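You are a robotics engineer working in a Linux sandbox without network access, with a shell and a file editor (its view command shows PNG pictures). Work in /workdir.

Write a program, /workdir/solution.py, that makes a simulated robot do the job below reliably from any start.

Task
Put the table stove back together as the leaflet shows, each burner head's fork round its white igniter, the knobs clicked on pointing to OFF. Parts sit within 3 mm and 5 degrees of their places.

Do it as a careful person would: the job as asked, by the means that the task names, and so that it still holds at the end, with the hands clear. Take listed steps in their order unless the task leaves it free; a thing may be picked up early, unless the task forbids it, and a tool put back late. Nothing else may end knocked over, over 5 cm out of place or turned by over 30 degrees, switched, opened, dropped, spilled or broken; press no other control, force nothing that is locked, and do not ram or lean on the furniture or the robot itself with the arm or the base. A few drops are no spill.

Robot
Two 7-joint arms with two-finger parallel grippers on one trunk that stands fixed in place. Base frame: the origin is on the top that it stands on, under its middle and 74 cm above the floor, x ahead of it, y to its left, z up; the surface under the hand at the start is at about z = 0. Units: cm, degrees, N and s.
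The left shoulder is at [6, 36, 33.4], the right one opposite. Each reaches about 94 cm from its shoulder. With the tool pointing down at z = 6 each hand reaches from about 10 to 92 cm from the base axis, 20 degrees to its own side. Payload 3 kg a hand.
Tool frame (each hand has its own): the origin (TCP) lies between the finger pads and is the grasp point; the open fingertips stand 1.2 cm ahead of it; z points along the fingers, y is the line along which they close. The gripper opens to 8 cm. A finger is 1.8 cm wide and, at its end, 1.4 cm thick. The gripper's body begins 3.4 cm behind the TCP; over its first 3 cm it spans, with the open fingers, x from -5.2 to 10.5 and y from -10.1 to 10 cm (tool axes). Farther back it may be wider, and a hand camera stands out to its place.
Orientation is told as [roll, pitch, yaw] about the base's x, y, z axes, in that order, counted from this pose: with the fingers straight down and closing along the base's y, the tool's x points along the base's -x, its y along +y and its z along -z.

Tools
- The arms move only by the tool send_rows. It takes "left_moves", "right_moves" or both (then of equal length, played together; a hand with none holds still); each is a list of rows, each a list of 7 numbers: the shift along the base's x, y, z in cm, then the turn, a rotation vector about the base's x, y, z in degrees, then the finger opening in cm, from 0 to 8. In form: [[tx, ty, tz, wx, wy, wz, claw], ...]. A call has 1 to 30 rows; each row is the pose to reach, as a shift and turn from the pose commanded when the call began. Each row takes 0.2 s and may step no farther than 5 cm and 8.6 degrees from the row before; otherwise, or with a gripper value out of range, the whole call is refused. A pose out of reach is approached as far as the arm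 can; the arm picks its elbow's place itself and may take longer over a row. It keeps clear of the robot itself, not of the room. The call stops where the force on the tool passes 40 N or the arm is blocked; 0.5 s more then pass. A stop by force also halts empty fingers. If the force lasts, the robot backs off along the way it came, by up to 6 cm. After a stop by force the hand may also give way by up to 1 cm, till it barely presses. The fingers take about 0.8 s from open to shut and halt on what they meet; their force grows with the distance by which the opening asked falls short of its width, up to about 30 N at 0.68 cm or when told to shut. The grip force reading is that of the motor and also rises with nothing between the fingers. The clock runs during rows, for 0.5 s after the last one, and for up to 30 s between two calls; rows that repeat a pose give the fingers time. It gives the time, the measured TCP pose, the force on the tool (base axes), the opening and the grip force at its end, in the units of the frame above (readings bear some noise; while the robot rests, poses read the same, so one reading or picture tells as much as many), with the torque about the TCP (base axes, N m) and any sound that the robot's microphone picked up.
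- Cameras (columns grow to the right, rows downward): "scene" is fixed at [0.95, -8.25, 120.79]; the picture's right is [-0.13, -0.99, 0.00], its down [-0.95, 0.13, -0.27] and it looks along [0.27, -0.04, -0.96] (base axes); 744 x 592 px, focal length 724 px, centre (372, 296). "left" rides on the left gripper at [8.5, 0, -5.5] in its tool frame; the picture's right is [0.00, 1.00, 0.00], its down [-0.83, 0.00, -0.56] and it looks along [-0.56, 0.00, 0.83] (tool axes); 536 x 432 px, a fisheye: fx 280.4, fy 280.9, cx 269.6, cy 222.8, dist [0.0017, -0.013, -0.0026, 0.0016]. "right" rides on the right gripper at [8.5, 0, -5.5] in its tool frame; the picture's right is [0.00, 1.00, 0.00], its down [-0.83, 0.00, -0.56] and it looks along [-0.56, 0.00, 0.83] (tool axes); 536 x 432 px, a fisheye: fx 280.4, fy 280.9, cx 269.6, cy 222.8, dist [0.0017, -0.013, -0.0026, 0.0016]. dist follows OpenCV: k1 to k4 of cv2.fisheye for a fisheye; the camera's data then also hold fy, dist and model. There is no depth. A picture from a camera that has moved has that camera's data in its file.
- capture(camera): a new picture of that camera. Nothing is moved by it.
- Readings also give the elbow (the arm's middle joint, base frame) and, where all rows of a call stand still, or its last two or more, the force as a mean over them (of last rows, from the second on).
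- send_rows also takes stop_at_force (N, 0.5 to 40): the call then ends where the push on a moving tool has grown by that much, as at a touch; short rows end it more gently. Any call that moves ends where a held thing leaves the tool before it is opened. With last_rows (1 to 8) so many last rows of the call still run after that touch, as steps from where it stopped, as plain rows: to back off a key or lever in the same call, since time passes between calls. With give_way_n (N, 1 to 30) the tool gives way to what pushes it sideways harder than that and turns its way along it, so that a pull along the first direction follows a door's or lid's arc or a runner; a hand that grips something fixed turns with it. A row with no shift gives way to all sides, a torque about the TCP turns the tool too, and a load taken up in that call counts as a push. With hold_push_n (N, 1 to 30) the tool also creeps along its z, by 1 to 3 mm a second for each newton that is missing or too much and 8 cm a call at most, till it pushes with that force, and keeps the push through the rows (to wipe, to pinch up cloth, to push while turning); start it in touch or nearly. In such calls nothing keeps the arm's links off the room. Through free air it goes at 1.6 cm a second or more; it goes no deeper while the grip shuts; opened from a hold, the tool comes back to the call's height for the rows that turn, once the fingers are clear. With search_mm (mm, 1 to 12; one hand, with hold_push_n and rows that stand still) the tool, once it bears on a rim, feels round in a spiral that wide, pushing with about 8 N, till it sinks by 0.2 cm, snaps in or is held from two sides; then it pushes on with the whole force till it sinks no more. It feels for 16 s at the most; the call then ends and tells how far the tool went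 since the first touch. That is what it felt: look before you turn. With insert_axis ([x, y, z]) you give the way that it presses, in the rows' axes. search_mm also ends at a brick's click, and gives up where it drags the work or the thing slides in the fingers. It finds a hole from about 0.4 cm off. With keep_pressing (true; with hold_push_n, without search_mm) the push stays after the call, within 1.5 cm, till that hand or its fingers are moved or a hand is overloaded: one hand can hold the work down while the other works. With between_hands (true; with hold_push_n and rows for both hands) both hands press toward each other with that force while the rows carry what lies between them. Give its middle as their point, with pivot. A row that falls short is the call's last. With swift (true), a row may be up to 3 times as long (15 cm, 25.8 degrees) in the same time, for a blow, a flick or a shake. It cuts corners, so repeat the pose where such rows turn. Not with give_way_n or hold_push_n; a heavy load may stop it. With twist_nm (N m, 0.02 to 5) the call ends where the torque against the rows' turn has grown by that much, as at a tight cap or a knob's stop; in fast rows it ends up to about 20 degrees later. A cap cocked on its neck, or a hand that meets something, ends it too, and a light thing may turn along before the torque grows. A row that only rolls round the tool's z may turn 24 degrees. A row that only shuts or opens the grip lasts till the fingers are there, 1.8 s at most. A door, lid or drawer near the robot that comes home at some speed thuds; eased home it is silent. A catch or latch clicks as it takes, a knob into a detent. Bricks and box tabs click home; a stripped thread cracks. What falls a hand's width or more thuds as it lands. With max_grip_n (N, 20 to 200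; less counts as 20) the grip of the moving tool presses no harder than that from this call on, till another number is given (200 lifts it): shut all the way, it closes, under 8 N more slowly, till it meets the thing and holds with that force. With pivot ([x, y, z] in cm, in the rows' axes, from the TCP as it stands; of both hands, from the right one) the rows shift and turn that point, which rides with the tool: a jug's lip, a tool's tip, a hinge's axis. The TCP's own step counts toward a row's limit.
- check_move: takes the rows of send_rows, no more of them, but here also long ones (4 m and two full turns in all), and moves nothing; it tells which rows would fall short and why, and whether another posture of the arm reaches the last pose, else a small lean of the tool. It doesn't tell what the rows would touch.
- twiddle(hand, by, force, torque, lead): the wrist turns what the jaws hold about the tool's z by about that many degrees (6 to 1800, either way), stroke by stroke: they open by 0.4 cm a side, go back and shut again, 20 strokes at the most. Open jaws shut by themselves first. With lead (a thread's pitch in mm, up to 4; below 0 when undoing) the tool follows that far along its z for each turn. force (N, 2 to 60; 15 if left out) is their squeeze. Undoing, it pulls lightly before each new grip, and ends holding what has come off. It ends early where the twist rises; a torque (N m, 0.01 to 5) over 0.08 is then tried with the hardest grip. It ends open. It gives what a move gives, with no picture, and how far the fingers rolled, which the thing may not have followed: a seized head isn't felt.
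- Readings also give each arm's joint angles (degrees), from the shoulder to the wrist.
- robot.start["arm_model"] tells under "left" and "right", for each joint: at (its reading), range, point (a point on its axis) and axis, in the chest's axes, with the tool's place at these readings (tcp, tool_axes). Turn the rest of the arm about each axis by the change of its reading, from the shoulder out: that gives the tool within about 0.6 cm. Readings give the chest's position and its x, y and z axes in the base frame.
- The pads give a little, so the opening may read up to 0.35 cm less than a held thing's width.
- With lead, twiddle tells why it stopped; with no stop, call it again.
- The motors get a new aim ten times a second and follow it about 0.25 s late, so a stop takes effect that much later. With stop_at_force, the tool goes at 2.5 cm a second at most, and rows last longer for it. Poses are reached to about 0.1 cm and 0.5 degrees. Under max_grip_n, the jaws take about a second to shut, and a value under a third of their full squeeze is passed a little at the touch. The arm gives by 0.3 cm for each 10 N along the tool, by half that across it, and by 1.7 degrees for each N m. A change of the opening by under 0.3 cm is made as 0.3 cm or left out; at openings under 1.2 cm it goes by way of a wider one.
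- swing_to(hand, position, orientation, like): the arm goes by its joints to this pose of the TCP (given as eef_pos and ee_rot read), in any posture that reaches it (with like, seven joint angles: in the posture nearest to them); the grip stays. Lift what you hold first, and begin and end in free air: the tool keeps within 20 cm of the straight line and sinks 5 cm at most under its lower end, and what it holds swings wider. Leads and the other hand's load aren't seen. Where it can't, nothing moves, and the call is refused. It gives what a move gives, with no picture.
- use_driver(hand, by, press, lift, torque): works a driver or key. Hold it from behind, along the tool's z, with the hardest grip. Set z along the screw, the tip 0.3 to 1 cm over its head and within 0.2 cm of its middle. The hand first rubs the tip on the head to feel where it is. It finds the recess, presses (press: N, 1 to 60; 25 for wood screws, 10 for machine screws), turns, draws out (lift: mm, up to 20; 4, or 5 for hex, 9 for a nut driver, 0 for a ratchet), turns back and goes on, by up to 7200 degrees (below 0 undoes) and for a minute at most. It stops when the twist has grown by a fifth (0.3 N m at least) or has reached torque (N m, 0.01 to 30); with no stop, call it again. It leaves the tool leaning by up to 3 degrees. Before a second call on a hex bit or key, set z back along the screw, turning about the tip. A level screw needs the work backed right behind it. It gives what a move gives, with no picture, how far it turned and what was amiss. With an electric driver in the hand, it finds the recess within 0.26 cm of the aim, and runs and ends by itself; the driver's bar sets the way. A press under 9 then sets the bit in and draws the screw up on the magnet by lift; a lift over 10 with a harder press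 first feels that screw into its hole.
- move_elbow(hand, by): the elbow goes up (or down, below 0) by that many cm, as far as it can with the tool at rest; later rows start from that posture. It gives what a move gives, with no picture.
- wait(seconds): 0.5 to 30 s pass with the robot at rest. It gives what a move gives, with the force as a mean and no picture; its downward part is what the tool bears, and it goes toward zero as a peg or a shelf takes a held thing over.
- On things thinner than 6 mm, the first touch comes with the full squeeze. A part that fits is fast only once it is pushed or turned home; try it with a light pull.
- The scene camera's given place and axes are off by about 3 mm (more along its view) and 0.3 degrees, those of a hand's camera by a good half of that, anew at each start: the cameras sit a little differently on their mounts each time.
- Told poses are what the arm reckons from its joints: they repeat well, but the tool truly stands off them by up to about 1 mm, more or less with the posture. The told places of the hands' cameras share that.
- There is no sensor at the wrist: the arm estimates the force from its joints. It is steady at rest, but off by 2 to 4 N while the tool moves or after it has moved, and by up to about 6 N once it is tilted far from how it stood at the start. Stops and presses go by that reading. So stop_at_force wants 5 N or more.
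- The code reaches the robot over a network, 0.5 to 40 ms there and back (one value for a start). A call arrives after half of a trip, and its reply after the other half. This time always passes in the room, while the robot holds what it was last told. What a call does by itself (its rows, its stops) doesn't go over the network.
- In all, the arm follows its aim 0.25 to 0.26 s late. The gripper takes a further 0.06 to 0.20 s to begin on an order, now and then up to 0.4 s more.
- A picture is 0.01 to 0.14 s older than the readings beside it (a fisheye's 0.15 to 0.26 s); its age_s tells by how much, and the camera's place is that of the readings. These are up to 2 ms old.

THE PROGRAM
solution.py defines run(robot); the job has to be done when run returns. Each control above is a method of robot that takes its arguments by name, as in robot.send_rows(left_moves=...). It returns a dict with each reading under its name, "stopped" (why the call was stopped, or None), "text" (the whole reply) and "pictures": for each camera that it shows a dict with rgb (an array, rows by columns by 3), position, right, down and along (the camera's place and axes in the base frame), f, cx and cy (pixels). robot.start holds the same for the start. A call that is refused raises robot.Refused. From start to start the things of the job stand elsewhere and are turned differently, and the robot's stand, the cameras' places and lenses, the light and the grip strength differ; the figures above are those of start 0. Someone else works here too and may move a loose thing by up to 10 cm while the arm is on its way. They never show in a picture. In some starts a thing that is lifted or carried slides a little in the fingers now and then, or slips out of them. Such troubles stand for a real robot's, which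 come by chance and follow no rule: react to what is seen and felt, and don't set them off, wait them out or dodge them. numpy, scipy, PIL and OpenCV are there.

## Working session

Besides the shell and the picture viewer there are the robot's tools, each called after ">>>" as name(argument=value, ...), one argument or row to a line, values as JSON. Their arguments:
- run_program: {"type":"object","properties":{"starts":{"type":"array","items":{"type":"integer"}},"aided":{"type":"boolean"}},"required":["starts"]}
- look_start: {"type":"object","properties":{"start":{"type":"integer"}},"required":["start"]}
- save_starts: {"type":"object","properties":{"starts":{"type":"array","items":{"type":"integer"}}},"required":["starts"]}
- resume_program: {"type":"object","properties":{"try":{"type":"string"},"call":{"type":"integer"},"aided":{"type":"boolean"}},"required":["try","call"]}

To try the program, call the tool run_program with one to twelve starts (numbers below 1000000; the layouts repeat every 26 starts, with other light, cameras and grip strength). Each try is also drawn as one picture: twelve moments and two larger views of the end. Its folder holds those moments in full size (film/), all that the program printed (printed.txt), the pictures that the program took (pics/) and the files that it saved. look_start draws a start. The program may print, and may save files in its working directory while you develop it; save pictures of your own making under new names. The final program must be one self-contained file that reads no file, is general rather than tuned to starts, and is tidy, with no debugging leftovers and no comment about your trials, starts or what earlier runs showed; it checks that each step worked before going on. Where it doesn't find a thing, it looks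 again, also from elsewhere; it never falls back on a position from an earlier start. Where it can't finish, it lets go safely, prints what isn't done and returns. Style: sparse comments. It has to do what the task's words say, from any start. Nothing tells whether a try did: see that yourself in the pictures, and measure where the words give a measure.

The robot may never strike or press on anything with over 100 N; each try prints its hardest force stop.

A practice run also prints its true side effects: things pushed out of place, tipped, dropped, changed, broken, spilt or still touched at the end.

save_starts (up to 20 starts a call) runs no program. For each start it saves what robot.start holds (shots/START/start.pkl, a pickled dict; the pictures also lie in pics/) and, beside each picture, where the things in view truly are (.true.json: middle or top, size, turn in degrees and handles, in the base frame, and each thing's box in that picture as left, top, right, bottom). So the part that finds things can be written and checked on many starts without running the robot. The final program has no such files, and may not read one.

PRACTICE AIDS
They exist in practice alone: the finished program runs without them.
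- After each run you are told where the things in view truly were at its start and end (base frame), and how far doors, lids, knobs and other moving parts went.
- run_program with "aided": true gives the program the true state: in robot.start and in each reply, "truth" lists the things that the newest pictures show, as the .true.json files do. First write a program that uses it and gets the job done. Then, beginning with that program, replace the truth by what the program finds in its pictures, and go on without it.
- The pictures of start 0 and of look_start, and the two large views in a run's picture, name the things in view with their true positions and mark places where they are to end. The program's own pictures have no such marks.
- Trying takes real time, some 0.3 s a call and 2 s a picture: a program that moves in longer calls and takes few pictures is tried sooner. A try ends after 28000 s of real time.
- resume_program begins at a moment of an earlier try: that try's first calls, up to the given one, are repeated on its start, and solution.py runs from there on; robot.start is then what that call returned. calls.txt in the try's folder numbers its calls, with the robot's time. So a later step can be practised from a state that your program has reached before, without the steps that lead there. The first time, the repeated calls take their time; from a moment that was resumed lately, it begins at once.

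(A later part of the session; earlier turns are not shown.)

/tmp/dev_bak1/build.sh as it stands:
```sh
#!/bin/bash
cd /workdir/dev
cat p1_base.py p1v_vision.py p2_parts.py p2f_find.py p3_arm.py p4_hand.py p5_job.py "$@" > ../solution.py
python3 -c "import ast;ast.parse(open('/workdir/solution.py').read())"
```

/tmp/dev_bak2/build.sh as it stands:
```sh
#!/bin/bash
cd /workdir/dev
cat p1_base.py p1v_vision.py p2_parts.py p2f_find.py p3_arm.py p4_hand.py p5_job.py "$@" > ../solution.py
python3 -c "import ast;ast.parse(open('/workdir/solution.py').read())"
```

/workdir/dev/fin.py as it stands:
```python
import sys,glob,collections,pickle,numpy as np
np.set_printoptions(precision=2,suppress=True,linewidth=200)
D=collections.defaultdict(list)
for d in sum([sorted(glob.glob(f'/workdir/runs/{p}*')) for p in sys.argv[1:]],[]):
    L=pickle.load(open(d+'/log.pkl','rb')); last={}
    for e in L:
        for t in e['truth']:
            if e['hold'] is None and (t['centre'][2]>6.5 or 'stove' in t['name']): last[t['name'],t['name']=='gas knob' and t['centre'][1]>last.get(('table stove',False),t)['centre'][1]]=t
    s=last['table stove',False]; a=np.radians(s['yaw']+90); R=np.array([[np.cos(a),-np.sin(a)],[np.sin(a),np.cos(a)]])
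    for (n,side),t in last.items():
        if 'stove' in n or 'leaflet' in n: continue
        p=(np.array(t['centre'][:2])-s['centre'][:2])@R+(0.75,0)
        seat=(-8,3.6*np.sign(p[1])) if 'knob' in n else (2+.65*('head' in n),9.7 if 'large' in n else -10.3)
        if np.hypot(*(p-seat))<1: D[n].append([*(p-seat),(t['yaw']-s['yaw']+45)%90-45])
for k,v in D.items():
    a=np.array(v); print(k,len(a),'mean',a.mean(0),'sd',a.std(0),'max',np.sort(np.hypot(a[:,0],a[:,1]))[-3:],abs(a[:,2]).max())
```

>>> run_program(
  starts=[161,163,164,186,158,168,169,170,171,178,179,181],
  aided=true,
)

```text
start 161: the program ran to its end; ended at 713 s after 468 calls; force stops 0; side effects: none; picture: runs/026_start161/film.png
truly, at the start (base frame, cm): table stove middle [43.6, 2.6, 4.0], turned -90.0 degrees; large drip pan middle [21.0, 33.7, 0.7], turned -158.0 degrees; large burner head middle [16.8, 49.9, 0.9], turned 90.0 degrees; large flame crown middle [25.2, -20.2, 0.6], turned 157.0 degrees; large burner cap middle [35.6, 46.5, 0.7], turned 165.0 degrees; large pan support middle [43.6, 32.2, 2.6], turned -99.0 degrees; small drip pan middle [22.0, -34.2, 0.7], turned 61.0 degrees; small burner head middle [21.3, -48.0, 0.9], turned 53.0 degrees; small flame crown middle [22.8, -5.3, 0.6], turned 53.0 degrees; small burner cap middle [47.1, -50.1, 0.7], turned 161.0 degrees; small pan support middle [46.1, -28.5, 2.6], turned -101.0 degrees; coffee pot ring middle [24.3, 7.9, 0.6], turned -139.0 degrees; gas knob middle [20.2, 20.6, 1.4], turned -91.0 degrees; gas knob middle [25.5, -11.6, 1.4], turned -180.0 degrees; leaflet middle [67.4, 2.0, 13.3], turned -90.0 degrees
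truly, at the end (base frame, cm): table stove middle [43.6, 2.6, 4.0], turned -90.0 degrees; large drip pan middle [44.8, 12.1, 6.7], turned -89.0 degrees; large burner head middle [45.5, 12.2, 7.2], turned -90.0 degrees; large flame crown middle [44.9, 12.2, 8.2], turned -113.0 degrees; large burner cap middle [44.9, 12.2, 8.9], turned 45.0 degrees; large pan support middle [44.9, 12.2, 8.6], turned 0.0 degrees; small drip pan middle [44.8, -7.7, 6.7], turned -89.0 degrees; small burner head middle [45.6, -7.7, 7.2], turned -90.0 degrees; small flame crown middle [45.0, -7.8, 8.2], turned 69.0 degrees; small burner cap middle [45.0, -7.7, 8.9], turned -139.0 degrees; small pan support middle [45.1, -7.7, 8.6], turned -90.0 degrees; coffee pot ring middle [45.0, -7.8, 11.1], turned -154.0 degrees; gas knob middle [34.9, 6.1, 7.5], turned -90.0 degrees; gas knob middle [34.9, -1.1, 7.5], turned -90.0 degrees
301 small burner head has to be taken another way. | 713 The stove is together.

start 163: the program ran to its end; ended at 616 s after 410 calls; force stops 0; side effects: none; picture: runs/026_start163/film.png
truly, at the start (base frame, cm): table stove middle [44.0, 3.4, 4.0], turned -90.0 degrees; large drip pan middle [21.8, 37.6, 0.7], turned 55.0 degrees; large burner head middle [42.8, 50.8, 0.9], turned 126.0 degrees; large flame crown middle [23.0, -3.3, 0.6], turned 4.0 degrees; large burner cap middle [64.4, 39.9, 0.7], turned 170.0 degrees; large pan support middle [46.5, 32.5, 2.6], turned -90.0 degrees; small drip pan middle [20.3, -30.9, 0.7], turned 145.0 degrees; small burner head middle [30.7, -46.6, 0.9], turned 109.0 degrees; small flame crown middle [25.3, 8.7, 0.6], turned 82.0 degrees; small burner cap middle [46.4, -46.9, 0.7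], turned 17.0 degrees; small pan support middle [51.4, -32.9, 2.6], turned 11.0 degrees; coffee pot ring middle [10.4, 1.3, 0.6], turned 89.0 degrees; gas knob middle [18.8, 20.9, 1.4], turned 18.0 degrees; gas knob middle [23.0, -11.8, 1.4], turned 177.0 degrees; leaflet middle [67.4, 2.0, 13.3], turned -90.0 degrees
truly, at the end (base frame, cm): table stove middle [44.0, 3.4, 4.0], turned -90.0 degrees; large drip pan middle [45.2, 13.2, 6.7], turned -90.0 degrees; large burner head middle [45.9, 13.2, 7.2], turned -89.0 degrees; large flame crown middle [45.2, 13.1, 8.2], turned 4.0 degrees; large burner cap middle [45.1, 13.1, 8.9], turned 155.0 degrees; large pan support middle [45.3, 13.2, 8.6], turned 0.0 degrees; small drip pan middle [45.4, -6.9, 6.7], turned -90.0 degrees; small burner head middle [46.0, -6.9, 7.2], turned -90.0 degrees; small flame crown middle [45.4, -6.9, 8.2], turned 97.0 degrees; small burner cap middle [45.3, -6.9, 8.9], turned 17.0 degrees; small pan support middle [45.4, -6.9, 8.6], turned 0.0 degrees; coffee pot ring middle [45.5, -6.9, 11.1], turned 58.0 degrees; gas knob middle [35.3, -0.2, 7.5], turned -90.0 degrees; gas knob middle [35.3, 7.0, 7.5], turned -90.0 degrees
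616 The stove is together.

start 164: the program ran to its end; ended at 717 s after 472 calls; force stops 0; side effects: none; picture: runs/026_start164/film.png
truly, at the start (base frame, cm): table stove middle [43.7, -9.3, 4.0], turned -90.0 degrees; large drip pan middle [9.7, 21.0, 0.7], turned 14.0 degrees; large burner head middle [28.6, 44.2, 0.9], turned 91.0 degrees; large flame crown middle [25.3, -6.0, 0.6], turned -29.0 degrees; large burner cap middle [55.1, 40.9, 0.7], turned -23.0 degrees; large pan support middle [43.3, 21.3, 2.6], turned -67.0 degrees; small drip pan middle [22.7, -39.6, 0.7], turned -69.0 degrees; small burner head middle [37.4, -38.4, 0.9], turned -19.0 degrees; small flame crown middle [8.8, -11.3, 0.6], turned -58.0 degrees; small burner cap middle [48.7, -51.6, 0.7], turned -166.0 degrees; small pan support middle [48.6, -40.9, 2.6], turned 1.0 degrees; coffee pot ring middle [23.2, 7.4, 0.6], turned 102.0 degrees; gas knob middle [17.4, -4.4, 1.4], turned 76.0 degrees; gas knob middle [11.1, -18.3, 1.4], turned 133.0 degrees; leaflet middle [67.4, -8.0, 13.3], turned -90.0 degrees
truly, at the end (base frame, cm): table stove middle [43.7, -9.3, 4.0], turned -90.0 degrees; large drip pan middle [45.0, 0.4, 6.7], turned -90.0 degrees; large burner head middle [45.6, 0.4, 7.2], turned -90.0 degrees; large flame crown middle [44.9, 0.3, 8.2], turned -14.0 degrees; large burner cap middle [45.0, 0.3, 8.9], turned -64.0 degrees; large pan support middle [44.9, 0.4, 8.6], turned 180.0 degrees; small drip pan middle [44.9, -19.6, 6.7], turned -90.0 degrees; small burner head middle [45.6, -19.6, 7.2], turned -90.0 degrees; small flame crown middle [45.0, -19.6, 8.2], turned -19.0 degrees; small burner cap middle [45.0, -19.7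, 8.9], turned -122.0 degrees; small pan support middle [45.1, -19.5, 8.6], turned 90.0 degrees; coffee pot ring middle [45.1, -19.6, 11.1], turned 163.0 degrees; gas knob middle [34.9, -5.7, 7.5], turned -89.0 degrees; gas knob middle [35.0, -12.9, 7.5], turned -89.0 degrees
refused | 330 small flame crown is no longer where it was. | 717 The stove is together.

start 186: the program ran to its end; ended at 600 s after 399 calls; force stops 0; side effects: none; picture: runs/026_start186/film.png
truly, at the start (base frame, cm): table stove middle [43.3, -0.3, 4.0], turned -88.0 degrees; large drip pan middle [21.2, 32.9, 0.7], turned -170.0 degrees; large burner head middle [47.2, 49.8, 0.9], turned 83.0 degrees; large flame crown middle [17.7, -18.6, 0.6], turned 62.0 degrees; large burner cap middle [58.6, 44.9, 0.7], turned -115.0 degrees; large pan support middle [46.2, 31.2, 2.6], turned 175.0 degrees; small drip pan middle [34.1, -31.7, 0.7], turned 6.0 degrees; small burner head middle [33.4, -43.9, 0.9], turned -4.0 degrees; small flame crown middle [17.1, 18.8, 0.6], turned 174.0 degrees; small burner cap middle [50.8, -49.0, 0.7], turned -62.0 degrees; small pan support middle [49.6, -33.9, 2.6], turned -12.0 degrees; coffee pot ring middle [19.1, 7.2, 0.6], turned -29.0 degrees; gas knob middle [15.6, -7.4, 1.4], turned -17.0 degrees; gas knob middle [26.1, -15.5, 1.4], turned -59.0 degrees; leaflet middle [67.6, 0.0, 13.3], turned -90.0 degrees
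truly, at the end (base frame, cm): table stove middle [43.3, -0.3, 4.0], turned -88.0 degrees; large drip pan middle [44.3, 9.4, 6.7], turned -88.0 degrees; large burner head middle [45.0, 9.4, 7.2], turned -90.0 degrees; large flame crown middle [44.4, 9.4, 8.2], turned 124.0 degrees; large burner cap middle [44.4, 9.4, 8.9], turned 171.0 degrees; large pan support middle [44.3, 9.4, 8.6], turned -88.0 degrees; small drip pan middle [44.8, -10.5, 6.7], turned -88.0 degrees; small burner head middle [45.5, -10.6, 7.2], turned -88.0 degrees; small flame crown middle [44.9, -10.7, 8.2], turned 160.0 degrees; small burner cap middle [44.9, -10.6, 8.9], turned -21.0 degrees; small pan support middle [44.9, -10.6, 8.6], turned 2.0 degrees; coffee pot ring middle [45.0, -10.6, 11.1], turned 47.0 degrees; gas knob middle [34.7, -4.2, 7.5], turned -88.0 degrees; gas knob middle [34.5, 3.0, 7.5], turned -88.0 degrees
refused | 599 The stove is together.

start 158: the program ran to its end; ended at 629 s after 423 calls; force stops 0; side effects: none; picture: runs/026_start158/film.png
truly, at the start (base frame, cm): table stove middle [41.8, 2.0, 4.0], turned -90.0 degrees; large drip pan middle [21.6, 34.4, 0.7], turned -126.0 degrees; large burner head middle [37.1, 54.4, 0.9], turned 49.0 degrees; large flame crown middle [14.6, -16.7, 0.6], turned -91.0 degrees; large burner cap middle [52.7, 48.5, 0.7], turned 17.0 degrees; large pan support middle [41.3, 33.0, 2.6], turned -89.0 degrees; small drip pan middle [31.9, -33.4, 0.7], turned -13.0 degrees; small burner head middle [43.6, -21.6, 0.9], turned 78.0 degrees; small flame crown middle [16.2, 12.8, 0.6], turned 117.0 degrees; small burner cap middle [57.9, -43.0, 0.7], turned 137.0 degrees; small pan support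 middle [61.0, -30.0, 2.6], turned 2.0 degrees; coffee pot ring middle [24.4, -7.4, 0.6], turned 87.0 degrees; gas knob middle [23.0, 10.4, 1.4], turned 58.0 degrees; gas knob middle [29.7, -22.6, 1.4], turned -57.0 degrees; leaflet middle [66.1, 6.0, 13.3], turned -88.0 degrees
truly, at the end (base frame, cm): table stove middle [41.7, 2.0, 4.0], turned -90.0 degrees; large drip pan middle [43.0, 11.7, 6.7], turned -90.0 degrees; large burner head middle [43.6, 11.8, 7.2], turned -90.0 degrees; large flame crown middle [43.1, 11.7, 8.2], turned -46.0 degrees; large burner cap middle [43.1, 11.7, 8.9], turned 167.0 degrees; large pan support middle [42.9, 11.7, 8.6], turned 180.0 degrees; small drip pan middle [42.9, -8.3, 6.7], turned -90.0 degrees; small burner head middle [43.7, -8.3, 7.2], turned -91.0 degrees; small flame crown middle [43.1, -8.4, 8.2], turned 87.0 degrees; small burner cap middle [43.0, -8.5, 8.9], turned -148.0 degrees; small pan support middle [43.0, -8.3, 8.6], turned -180.0 degrees; coffee pot ring middle [43.0, -8.3, 11.1], turned 86.0 degrees; gas knob middle [33.0, 5.6, 7.5], turned -90.0 degrees; gas knob middle [33.0, -1.6, 7.5], turned -90.0 degrees
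228 small burner head has to be taken another way. | 628 The stove is together.

start 168: the program ran to its end; ended at 982 s after 547 calls; force stops 0; side effects: none; picture: runs/026_start168/film.png
truly, at the start (base frame, cm): table stove middle [41.8, -8.0, 4.0], turned -90.0 degrees; large drip pan middle [18.8, 25.8, 0.7], turned 176.0 degrees; large burner head middle [36.0, 44.9, 0.9], turned 65.0 degrees; large flame crown middle [23.0, -18.7, 0.6], turned 102.0 degrees; large burner cap middle [47.6, 42.7, 0.7], turned -134.0 degrees; large pan support middle [54.9, 24.9, 2.6], turned -109.0 degrees; small drip pan middle [24.9, -36.6, 0.7], turned -39.0 degrees; small burner head middle [39.4, -41.6, 0.9], turned -180.0 degrees; small flame crown middle [8.6, -14.4, 0.6], turned -150.0 degrees; small burner cap middle [20.3, -56.3, 0.7], turned -74.0 degrees; small pan support middle [55.9, -58.8, 2.6], turned 91.0 degrees; coffee pot ring middle [17.9, 10.8, 0.6], turned 27.0 degrees; gas knob middle [41.4, 16.5, 1.4], turned -22.0 degrees; gas knob middle [16.1, -24.4, 1.4], turned 2.0 degrees; leaflet middle [66.1, -8.5, 13.3], turned -90.0 degrees
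truly, at the end (base frame, cm): table stove middle [41.7, -8.0, 4.0], turned -90.0 degrees; large drip pan middle [42.9, 1.8, 6.7], turned -90.0 degrees; large burner head middle [43.7, 1.7, 7.2], turned -90.0 degrees; large flame crown middle [43.1, 1.6, 8.2], turned 131.0 degrees; large burner cap middle [43.1, 1.6, 8.9], turned 135.0 degrees; large pan support middle [43.0, 1.8, 8.6], turned -180.0 degrees; small drip pan middle [43.0, -18.3, 6.7], turned -91.0 degrees; small burner head middle [43.6, -18.3, 7.2], turned -90.0 degrees; small flame crown middle [43.0, -18.3, 8.2], turned -76.0 degrees; small burner cap middle [43.0, -18.3, 8.9], turned 49.0 degrees; small pan support middle [43.1, -18.3, 8.6], turned 180.0 degrees; coffee pot ring middle [43.1, -18.3, 11.1], turned -44.0 degrees; gas knob middle [33.0, -11.6, 7.5], turned -90.0 degrees; gas knob middle [33.0, -4.4, 7.5], turned -90.0 degrees
240 small burner head slipped out of the fingers. | 737 coffee pot ring slipped out of the fingers. | 888 gas knob has to be taken another way. | 982 The stove is together.

start 169: the program ran to its end; ended at 647 s after 431 calls; force stops 0; side effects: none; picture: runs/026_start169/film.png
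truly, at the start (base frame, cm): table stove middle [43.4, -6.6, 4.0], turned -87.0 degrees; large drip pan middle [15.5, 18.9, 0.7], turned -62.0 degrees; large burner head middle [27.3, 40.6, 0.9], turned -96.0 degrees; large flame crown middle [13.8, -8.9, 0.6], turned -104.0 degrees; large burner cap middle [53.1, 42.2, 0.7], turned -18.0 degrees; large pan support middle [43.5, 24.0, 2.6], turned -97.0 degrees; small drip pan middle [27.3, -33.2, 0.7], turned -1.0 degrees; small burner head middle [20.4, -46.3, 0.9], turned -176.0 degrees; small flame crown middle [22.4, 5.2, 0.6], turned -173.0 degrees; small burner cap middle [54.9, -49.6, 0.7], turned -112.0 degrees; small pan support middle [42.9, -38.7, 2.6], turned -169.0 degrees; coffee pot ring middle [22.3, -12.8, 0.6], turned -1.0 degrees; gas knob middle [15.4, 1.3, 1.4], turned -140.0 degrees; gas knob middle [25.2, -21.2, 1.4], turned -170.0 degrees; leaflet middle [67.4, -8.0, 13.3], turned -90.0 degrees
truly, at the end (base frame, cm): table stove middle [43.4, -6.6, 4.0], turned -87.0 degrees; large drip pan middle [44.0, 3.1, 6.7], turned -87.0 degrees; large burner head middle [44.8, 3.2, 7.2], turned -88.0 degrees; large flame crown middle [44.2, 3.2, 8.2], turned 3.0 degrees; large burner cap middle [44.2, 3.2, 8.9], turned -90.0 degrees; large pan support middle [44.0, 3.2, 8.6], turned -177.0 degrees; small drip pan middle [45.2, -16.7, 6.7], turned -87.0 degrees; small burner head middle [45.8, -16.7, 7.2], turned -86.0 degrees; small flame crown middle [45.2, -16.8, 8.2], turned -6.0 degrees; small burner cap middle [45.1, -16.8, 8.9], turned -124.0 degrees; small pan support middle [45.1, -16.7, 8.6], turned -87.0 degrees; coffee pot ring middle [45.1, -16.7, 11.1], turned 31.0 degrees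; gas knob middle [34.8, -10.6, 7.5], turned -87.0 degrees; gas knob middle [34.4, -3.4, 7.5], turned -87.0 degrees
refused | 647 The stove is together.

start 170: the program ran to its end; ended at 689 s after 458 calls; force stops 0; side effects: none; picture: runs/026_start170/film.png
truly, at the start (base frame, cm): table stove middle [41.8, -7.8, 4.0], turned -91.0 degrees; large drip pan middle [30.2, 28.5, 0.7], turned -60.0 degrees; large burner head middle [37.2, 42.6, 0.9], turned 107.0 degrees; large flame crown middle [24.1, 10.8, 0.6], turned -158.0 degrees; large burner cap middle [47.0, 39.5, 0.7], turned -28.0 degrees; large pan support middle [49.4, 24.9, 2.6], turned -82.0 degrees; small drip pan middle [25.7, -38.1, 0.7], turned -161.0 degrees; small burner head middle [51.2, -35.4, 0.9], turned 106.0 degrees; small flame crown middle [6.8, -15.1, 0.6], turned -38.0 degrees; small burner cap middle [31.8, -50.9, 0.7], turned -165.0 degrees; small pan support middle [45.5, -53.6, 2.6], turned 91.0 degrees; coffee pot ring middle [16.7, -8.2, 0.6], turned 58.0 degrees; gas knob middle [26.0, -12.0, 1.4], turned -103.0 degrees; gas knob middle [52.0, -42.6, 1.4], turned 44.0 degrees; leaflet middle [67.0, -7.4, 13.3], turned -88.0 degrees
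truly, at the end (base frame, cm): table stove middle [41.8, -7.8, 4.0], turned -91.0 degrees; large drip pan middle [43.3, 1.9, 6.7], turned -91.0 degrees; large burner head middle [43.9, 1.8, 7.2], turned -92.0 degrees; large flame crown middle [43.3, 1.9, 8.2], turned -143.0 degrees; large burner cap middle [43.2, 1.9, 8.9], turned -88.0 degrees; large pan support middle [43.1, 1.9, 8.6], turned 179.0 degrees; small drip pan middle [42.8, -18.2, 6.7], turned -91.0 degrees; small burner head middle [43.4, -18.2, 7.2], turned -91.0 degrees; small flame crown middle [42.8, -18.1, 8.2], turned -54.0 degrees; small burner cap middle [42.8, -18.1, 8.9], turned -76.0 degrees; small pan support middle [42.8, -18.2, 8.6], turned 89.0 degrees; coffee pot ring middle [42.9, -18.1, 11.1], turned 133.0 degrees; gas knob middle [33.1, -4.0, 7.5], turned -91.0 degrees; gas knob middle [33.0, -11.2, 7.5], turned -91.0 degrees
94 large drip pan is no longer where it was. | 689 The stove is together.

start 171: the program ran to its end; ended at 652 s after 420 calls; force stops 0; side effects: none; picture: runs/026_start171/film.png
truly, at the start (base frame, cm): table stove middle [43.8, 3.0, 4.0], turned -89.0 degrees; large drip pan middle [29.4, 37.4, 0.7], turned 58.0 degrees; large burner head middle [52.6, 51.5, 0.9], turned -112.0 degrees; large flame crown middle [18.7, -10.5, 0.6], turned 57.0 degrees; large pan support middle [55.3, 36.8, 2.6], turned -175.0 degrees; small drip pan middle [35.0, -32.6, 0.7], turned -176.0 degrees; small burner head middle [20.2, -51.2, 0.9], turned 115.0 degrees; small flame crown middle [7.7, 20.6, 0.6], turned 149.0 degrees; small burner cap middle [45.9, -41.2, 0.7], turned 32.0 degrees; small pan support middle [52.4, -27.5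, 2.6], turned -95.0 degrees; coffee pot ring middle [21.0, 9.2, 0.6], turned -48.0 degrees; gas knob middle [13.2, 8.5, 1.4], turned -5.0 degrees; gas knob middle [26.1, -22.0, 1.4], turned -54.0 degrees; leaflet middle [67.4, 2.0, 13.3], turned -90.0 degrees
truly, at the end (base frame, cm): table stove middle [43.8, 3.0, 4.0], turned -89.0 degrees; large drip pan middle [45.0, 12.7, 6.7], turned -89.0 degrees; large burner head middle [45.5, 12.7, 7.2], turned -89.0 degrees; large flame crown middle [44.9, 12.7, 8.2], turned 178.0 degrees; large burner cap middle [44.9, 12.7, 8.9], turned 72.0 degrees; large pan support middle [45.0, 12.8, 8.6], turned 91.0 degrees; small drip pan middle [45.2, -7.4, 6.7], turned -89.0 degrees; small burner head middle [45.9, -7.3, 7.2], turned -90.0 degrees; small flame crown middle [45.3, -7.2, 8.2], turned -136.0 degrees; small burner cap middle [45.2, -7.2, 8.9], turned 3.0 degrees; small pan support middle [45.2, -7.3, 8.6], turned 1.0 degrees; coffee pot ring middle [45.2, -7.3, 11.1], turned -94.0 degrees; gas knob middle [35.0, 6.5, 7.5], turned -89.0 degrees; gas knob middle [35.1, -0.7, 7.5], turned -89.0 degrees
651 The stove is together.

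start 178: the program ran to its end; ended at 727 s after 458 calls; force stops 0; side effects: none; picture: runs/026_start178/film.png
truly, at the start (base frame, cm): table stove middle [40.5, 0.2, 4.0], turned -92.0 degrees; large drip pan middle [32.9, 46.0, 0.7], turned -174.0 degrees; large burner head middle [6.0, 16.6, 0.9], turned 38.0 degrees; large flame crown middle [13.6, -3.8, 0.6], turned -129.0 degrees; large burner cap middle [46.3, 54.3, 0.7], turned -75.0 degrees; large pan support middle [54.4, 37.3, 2.6], turned -29.0 degrees; small drip pan middle [37.4, -28.0, 0.7], turned 0.0 degrees; small burner head middle [42.6, -38.7, 0.9], turned -113.0 degrees; small flame crown middle [39.3, 29.9, 0.6], turned -66.0 degrees; small burner cap middle [29.2, -40.5, 0.7], turned 19.0 degrees; small pan support middle [59.4, -34.6, 2.6], turned -46.0 degrees; coffee pot ring middle [18.6, 14.2, 0.6], turned -9.0 degrees; gas knob middle [20.5, 26.7, 1.4], turned -18.0 degrees; gas knob middle [20.1, -30.8, 1.4], turned -89.0 degrees; leaflet middle [67.3, 2.9, 13.3], turned -89.0 degrees
truly, at the end (base frame, cm): table stove middle [40.5, 0.2, 4.0], turned -92.0 degrees; large drip pan middle [42.1, 9.9, 6.7], turned -92.0 degrees; large burner head middle [42.8, 9.8, 7.2], turned -92.0 degrees; large flame crown middle [42.1, 9.9, 8.2], turned 155.0 degrees; large burner cap middle [42.1, 9.9, 8.9], turned -92.0 degrees; large pan support middle [42.2, 9.9, 8.6], turned -92.0 degrees; small drip pan middle [41.4, -10.1, 6.7], turned -91.0 degrees; small burner head middle [42.2, -10.2, 7.2], turned -92.0 degrees; small flame crown middle [41.5, -10.1, 8.2], turned -172.0 degrees; small burner cap middle [41.6, -10.2, 8.9], turned -72.0 degrees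; small pan support middle [41.5, -10.1, 8.6], turned -92.0 degrees; coffee pot ring middle [41.5, -10.1, 11.1], turned 4.0 degrees; gas knob middle [31.7, -3.1, 7.5], turned -92.0 degrees; gas knob middle [31.9, 4.0, 7.5], turned -92.0 degrees
141 small drip pan is no longer where it was. | refused | 677 gas knob has to be taken another way. | 726 The stove is together.

start 179: the program ran to its end; ended at 604 s after 408 calls; force stops 0; side effects: none; picture: runs/026_start179/film.png
truly, at the start (base frame, cm): table stove middle [41.3, 2.5, 4.0], turned -88.0 degrees; large drip pan middle [22.9, 32.7, 0.7], turned 93.0 degrees; large burner head middle [35.4, 38.2, 0.9], turned 89.0 degrees; large flame crown middle [20.1, 0.3, 0.6], turned -140.0 degrees; large burner cap middle [44.5, 53.8, 0.7], turned 131.0 degrees; large pan support middle [51.3, 35.1, 2.6], turned -76.0 degrees; small drip pan middle [24.8, -32.8, 0.7], turned 5.0 degrees; small burner head middle [32.5, -47.7, 0.9], turned 143.0 degrees; small flame crown middle [12.7, 10.6, 0.6], turned 130.0 degrees; small burner cap middle [48.2, -42.4, 0.7], turned 171.0 degrees; small pan support middle [43.1, -28.6, 2.6], turned -106.0 degrees; coffee pot ring middle [23.0, -9.5, 0.6], turned -9.0 degrees; gas knob middle [27.5, -22.5, 1.4], turned -111.0 degrees; gas knob middle [22.2, 9.6, 1.4], turned -36.0 degrees; leaflet middle [65.8, 2.6, 13.3], turned -90.0 degrees
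truly, at the end (base frame, cm): table stove middle [41.3, 2.5, 4.0], turned -88.0 degrees; large drip pan middle [42.2, 12.3, 6.7], turned -88.0 degrees; large burner head middle [42.8, 12.2, 7.2], turned -88.0 degrees; large flame crown middle [42.2, 12.2, 8.2], turned -153.0 degrees; large burner cap middle [42.1, 12.2, 8.9], turned 88.0 degrees; large pan support middle [42.2, 12.2, 8.6], turned -88.0 degrees; small drip pan middle [42.9, -7.8, 6.7], turned -88.0 degrees; small burner head middle [43.6, -7.7, 7.2], turned -88.0 degrees; small flame crown middle [43.0, -7.7, 8.2], turned -32.0 degrees; small burner cap middle [43.0, -7.7, 8.9], turned -37.0 degrees; small pan support middle [42.9, -7.7, 8.6], turned 2.0 degrees; coffee pot ring middle [42.9, -7.8, 11.1], turned -21.0 degrees; gas knob middle [32.7, -1.4, 7.5], turned -88.0 degrees; gas knob middle [32.4, 5.8, 7.5], turned -88.0 degrees
604 The stove is together.

start 181: the program ran to its end; ended at 710 s after 445 calls; force stops 0; side effects: none; picture: runs/026_start181/film.png
truly, at the start (base frame, cm): table stove middle [41.8, 2.0, 4.0], turned -90.0 degrees; large drip pan middle [22.2, 32.4, 0.7], turned 37.0 degrees; large burner head middle [32.3, 48.1, 0.9], turned 50.0 degrees; large flame crown middle [15.7, -10.5, 0.6], turned 16.0 degrees; large burner cap middle [51.3, 55.0, 0.7], turned 27.0 degrees; large pan support middle [59.5, 36.1, 2.6], turned -47.0 degrees; small drip pan middle [56.5, -27.1, 0.7], turned -94.0 degrees; small burner head middle [33.3, -34.2, 0.9], turned 151.0 degrees; small flame crown middle [24.5, -6.8, 0.6], turned 4.0 degrees; small burner cap middle [38.0, -24.4, 0.7], turned 34.0 degrees; small pan support middle [56.5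, -43.2, 2.6], turned 14.0 degrees; coffee pot ring middle [6.4, -17.3, 0.6], turned 123.0 degrees; gas knob middle [18.9, 15.2, 1.4], turned 102.0 degrees; gas knob middle [25.7, 4.2, 1.4], turned 98.0 degrees; leaflet middle [66.1, 1.6, 13.3], turned -93.0 degrees
truly, at the end (base frame, cm): table stove middle [41.8, 2.0, 4.0], turned -90.0 degrees; large drip pan middle [43.1, 11.8, 6.7], turned -90.0 degrees; large burner head middle [43.6, 11.7, 7.2], turned -89.0 degrees; large flame crown middle [43.0, 11.7, 8.2], turned -149.0 degrees; large burner cap middle [43.0, 11.7, 8.9], turned 87.0 degrees; large pan support middle [43.1, 11.7, 8.6], turned -90.0 degrees; small drip pan middle [42.9, -8.2, 6.7], turned -90.0 degrees; small burner head middle [43.7, -8.3, 7.2], turned -90.0 degrees; small flame crown middle [43.0, -8.4, 8.2], turned -42.0 degrees; small burner cap middle [43.1, -8.4, 8.9], turned 41.0 degrees; small pan support middle [43.0, -8.3, 8.6], turned 90.0 degrees; coffee pot ring middle [43.1, -8.3, 11.1], turned 73.0 degrees; gas knob middle [33.0, 5.6, 7.5], turned -90.0 degrees; gas knob middle [33.0, -1.6, 7.5], turned -90.0 degrees
427 large pan support slipped out of the fingers. | 709 The stove is together.
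```

```bash
cd /workdir/dev && ls -la && wc -l p*.py && cat build.sh && python3 fin.py 026 2>&1 | tail -40
```

```text
total 212
drwxr-xr-x 2 agent agent  4096 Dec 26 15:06 .
drwxr-xr-x 7 agent agent  4096 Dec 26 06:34 ..
-rw-r--r-- 1 agent agent  5399 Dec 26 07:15 aid.py
-rwxr-xr-x 1 agent agent   219 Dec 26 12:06 build.sh
-rw-r--r-- 1 agent agent  2988 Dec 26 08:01 bundle.pkl
-rw-r--r-- 1 agent agent  3880 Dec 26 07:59 bundle.py
-rw-r--r-- 1 agent agent  2919 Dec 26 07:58 bundle_old.pkl
-rw-r--r-- 1 agent agent  2700 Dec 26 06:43 cam.py
-rw-r--r-- 1 agent agent  5317 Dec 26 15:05 dbg.py
-rw-r--r-- 1 agent agent   346 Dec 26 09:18 ed.py
-rw-r--r-- 1 agent agent  1000 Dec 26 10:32 exp.py
-rw-r--r-- 1 agent agent   580 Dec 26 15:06 exp2.py
-rw-r--r-- 1 agent agent  2180 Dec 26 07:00 fake.py
-rw-r--r-- 1 agent agent  1128 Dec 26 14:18 fin.py
-rw-r--r-- 1 agent agent  3156 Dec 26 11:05 inj1.py
-rw-r--r-- 1 agent agent  1822 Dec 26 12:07 inj2.py
-rw-r--r-- 1 agent agent   405 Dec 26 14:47 inj3.py
-rw-r--r-- 1 agent agent  2472 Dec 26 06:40 kin0.py
-rw-r--r-- 1 agent agent   125 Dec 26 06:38 layouts.py
-rw-r--r-- 1 agent agent  2065 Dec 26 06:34 lib0.py
-rw-r--r-- 1 agent agent   279 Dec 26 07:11 logs.py
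-rw-r--r-- 1 agent agent  2205 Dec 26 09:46 model.py
-rw-r--r-- 1 agent agent   636 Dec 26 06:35 mont.py
-rw-r--r-- 1 agent agent  2214 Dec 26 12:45 p1_base.py
-rw-r--r-- 1 agent agent 15601 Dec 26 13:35 p1v_vision.py
-rw-r--r-- 1 agent agent  6529 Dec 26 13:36 p2_parts.py
-rw-r--r-- 1 agent agent  2436 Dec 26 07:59 p2_shapes.py
-rw-r--r-- 1 agent agent  7800 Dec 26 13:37 p2f_find.py
-rw-r--r-- 1 agent agent  5788 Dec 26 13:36 p2g_fallen.py
-rw-r--r-- 1 agent agent 13716 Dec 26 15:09 p3_arm.py
-rw-r--r-- 1 agent agent  3260 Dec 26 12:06 p4_hand.py
-rw-r--r-- 1 agent agent 24994 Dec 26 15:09 p5_job.py
-rw-r--r-- 1 agent agent   895 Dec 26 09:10 stats.py
-rw-r--r-- 1 agent agent   482 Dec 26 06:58 surv.py
-rw-r--r-- 1 agent agent   237 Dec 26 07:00 tfake.py
-rw-r--r-- 1 agent agent  2058 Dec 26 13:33 vis.py
  102 p1_base.py
  314 p1v_vision.py
  118 p2_parts.py
   31 p2_shapes.py
  147 p2f_find.py
   89 p2g_fallen.py
  249 p3_arm.py
   77 p4_hand.py
  508 p5_job.py
 1635 total
#!/bin/bash
cd /workdir/dev
cat p1_base.py p1v_vision.py p2_parts.py p2f_find.py p2g_fallen.py p3_arm.py p4_hand.py p5_job.py "$@" > ../solution.py
python3 -c "import ast;ast.parse(open('/workdir/solution.py').read())"
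large drip pan 12 mean [0.01 0.01 0.08] sd [0.07 0.08 0.28] max [0.12 0.15 0.21] 1.0
small drip pan 12 mean [-0.02  0.    0.08] sd [0.07 0.07 0.49] max [0.13 0.15 0.18] 1.0
large burner head 12 mean [ 0.01 -0.01 -0.17] sd [0.06 0.06 0.8 ] max [0.1  0.1  0.15] 2.0
small burner head 12 mean [ 0.03 -0.01 -0.08] sd [0.08 0.04 0.49] max [0.1  0.14 0.17] 1.0
large flame crown 12 mean [ 0.05 -0.02 12.67] sd [ 0.08  0.05 24.19] max [0.15 0.18 0.19] 44.0
small flame crown 12 mean [ 0.06 -0.02 -3.25] sd [ 0.07  0.07 25.38] max [0.15 0.18 0.18] 43.0
large burner cap 12 mean [  0.03  -0.02 -11.58] sd [ 0.1   0.05 19.22] max [0.15 0.18 0.19] 45.0
small burner cap 12 mean [ 0.04 -0.03 -0.33] sd [ 0.08  0.07 30.86] max [0.15 0.21 0.22] 41.0
large pan support 12 mean [0.01 0.02 0.  ] sd [0.08 0.06 0.  ] max [0.12 0.14 0.15] 0.0
small pan support 12 mean [0.05 0.01 0.  ] sd [0.1  0.06 0.  ] max [0.15 0.18 0.25] 0.0
coffee pot ring 12 mean [ 0.08 -0.   -6.92] sd [ 0.09  0.05 27.37] max [0.15 0.18 0.25] 45.0
gas knob 24 mean [0.01 0.   0.08] sd [0.04 0.04 0.28] max [0.1  0.11 0.11] 1.0
```

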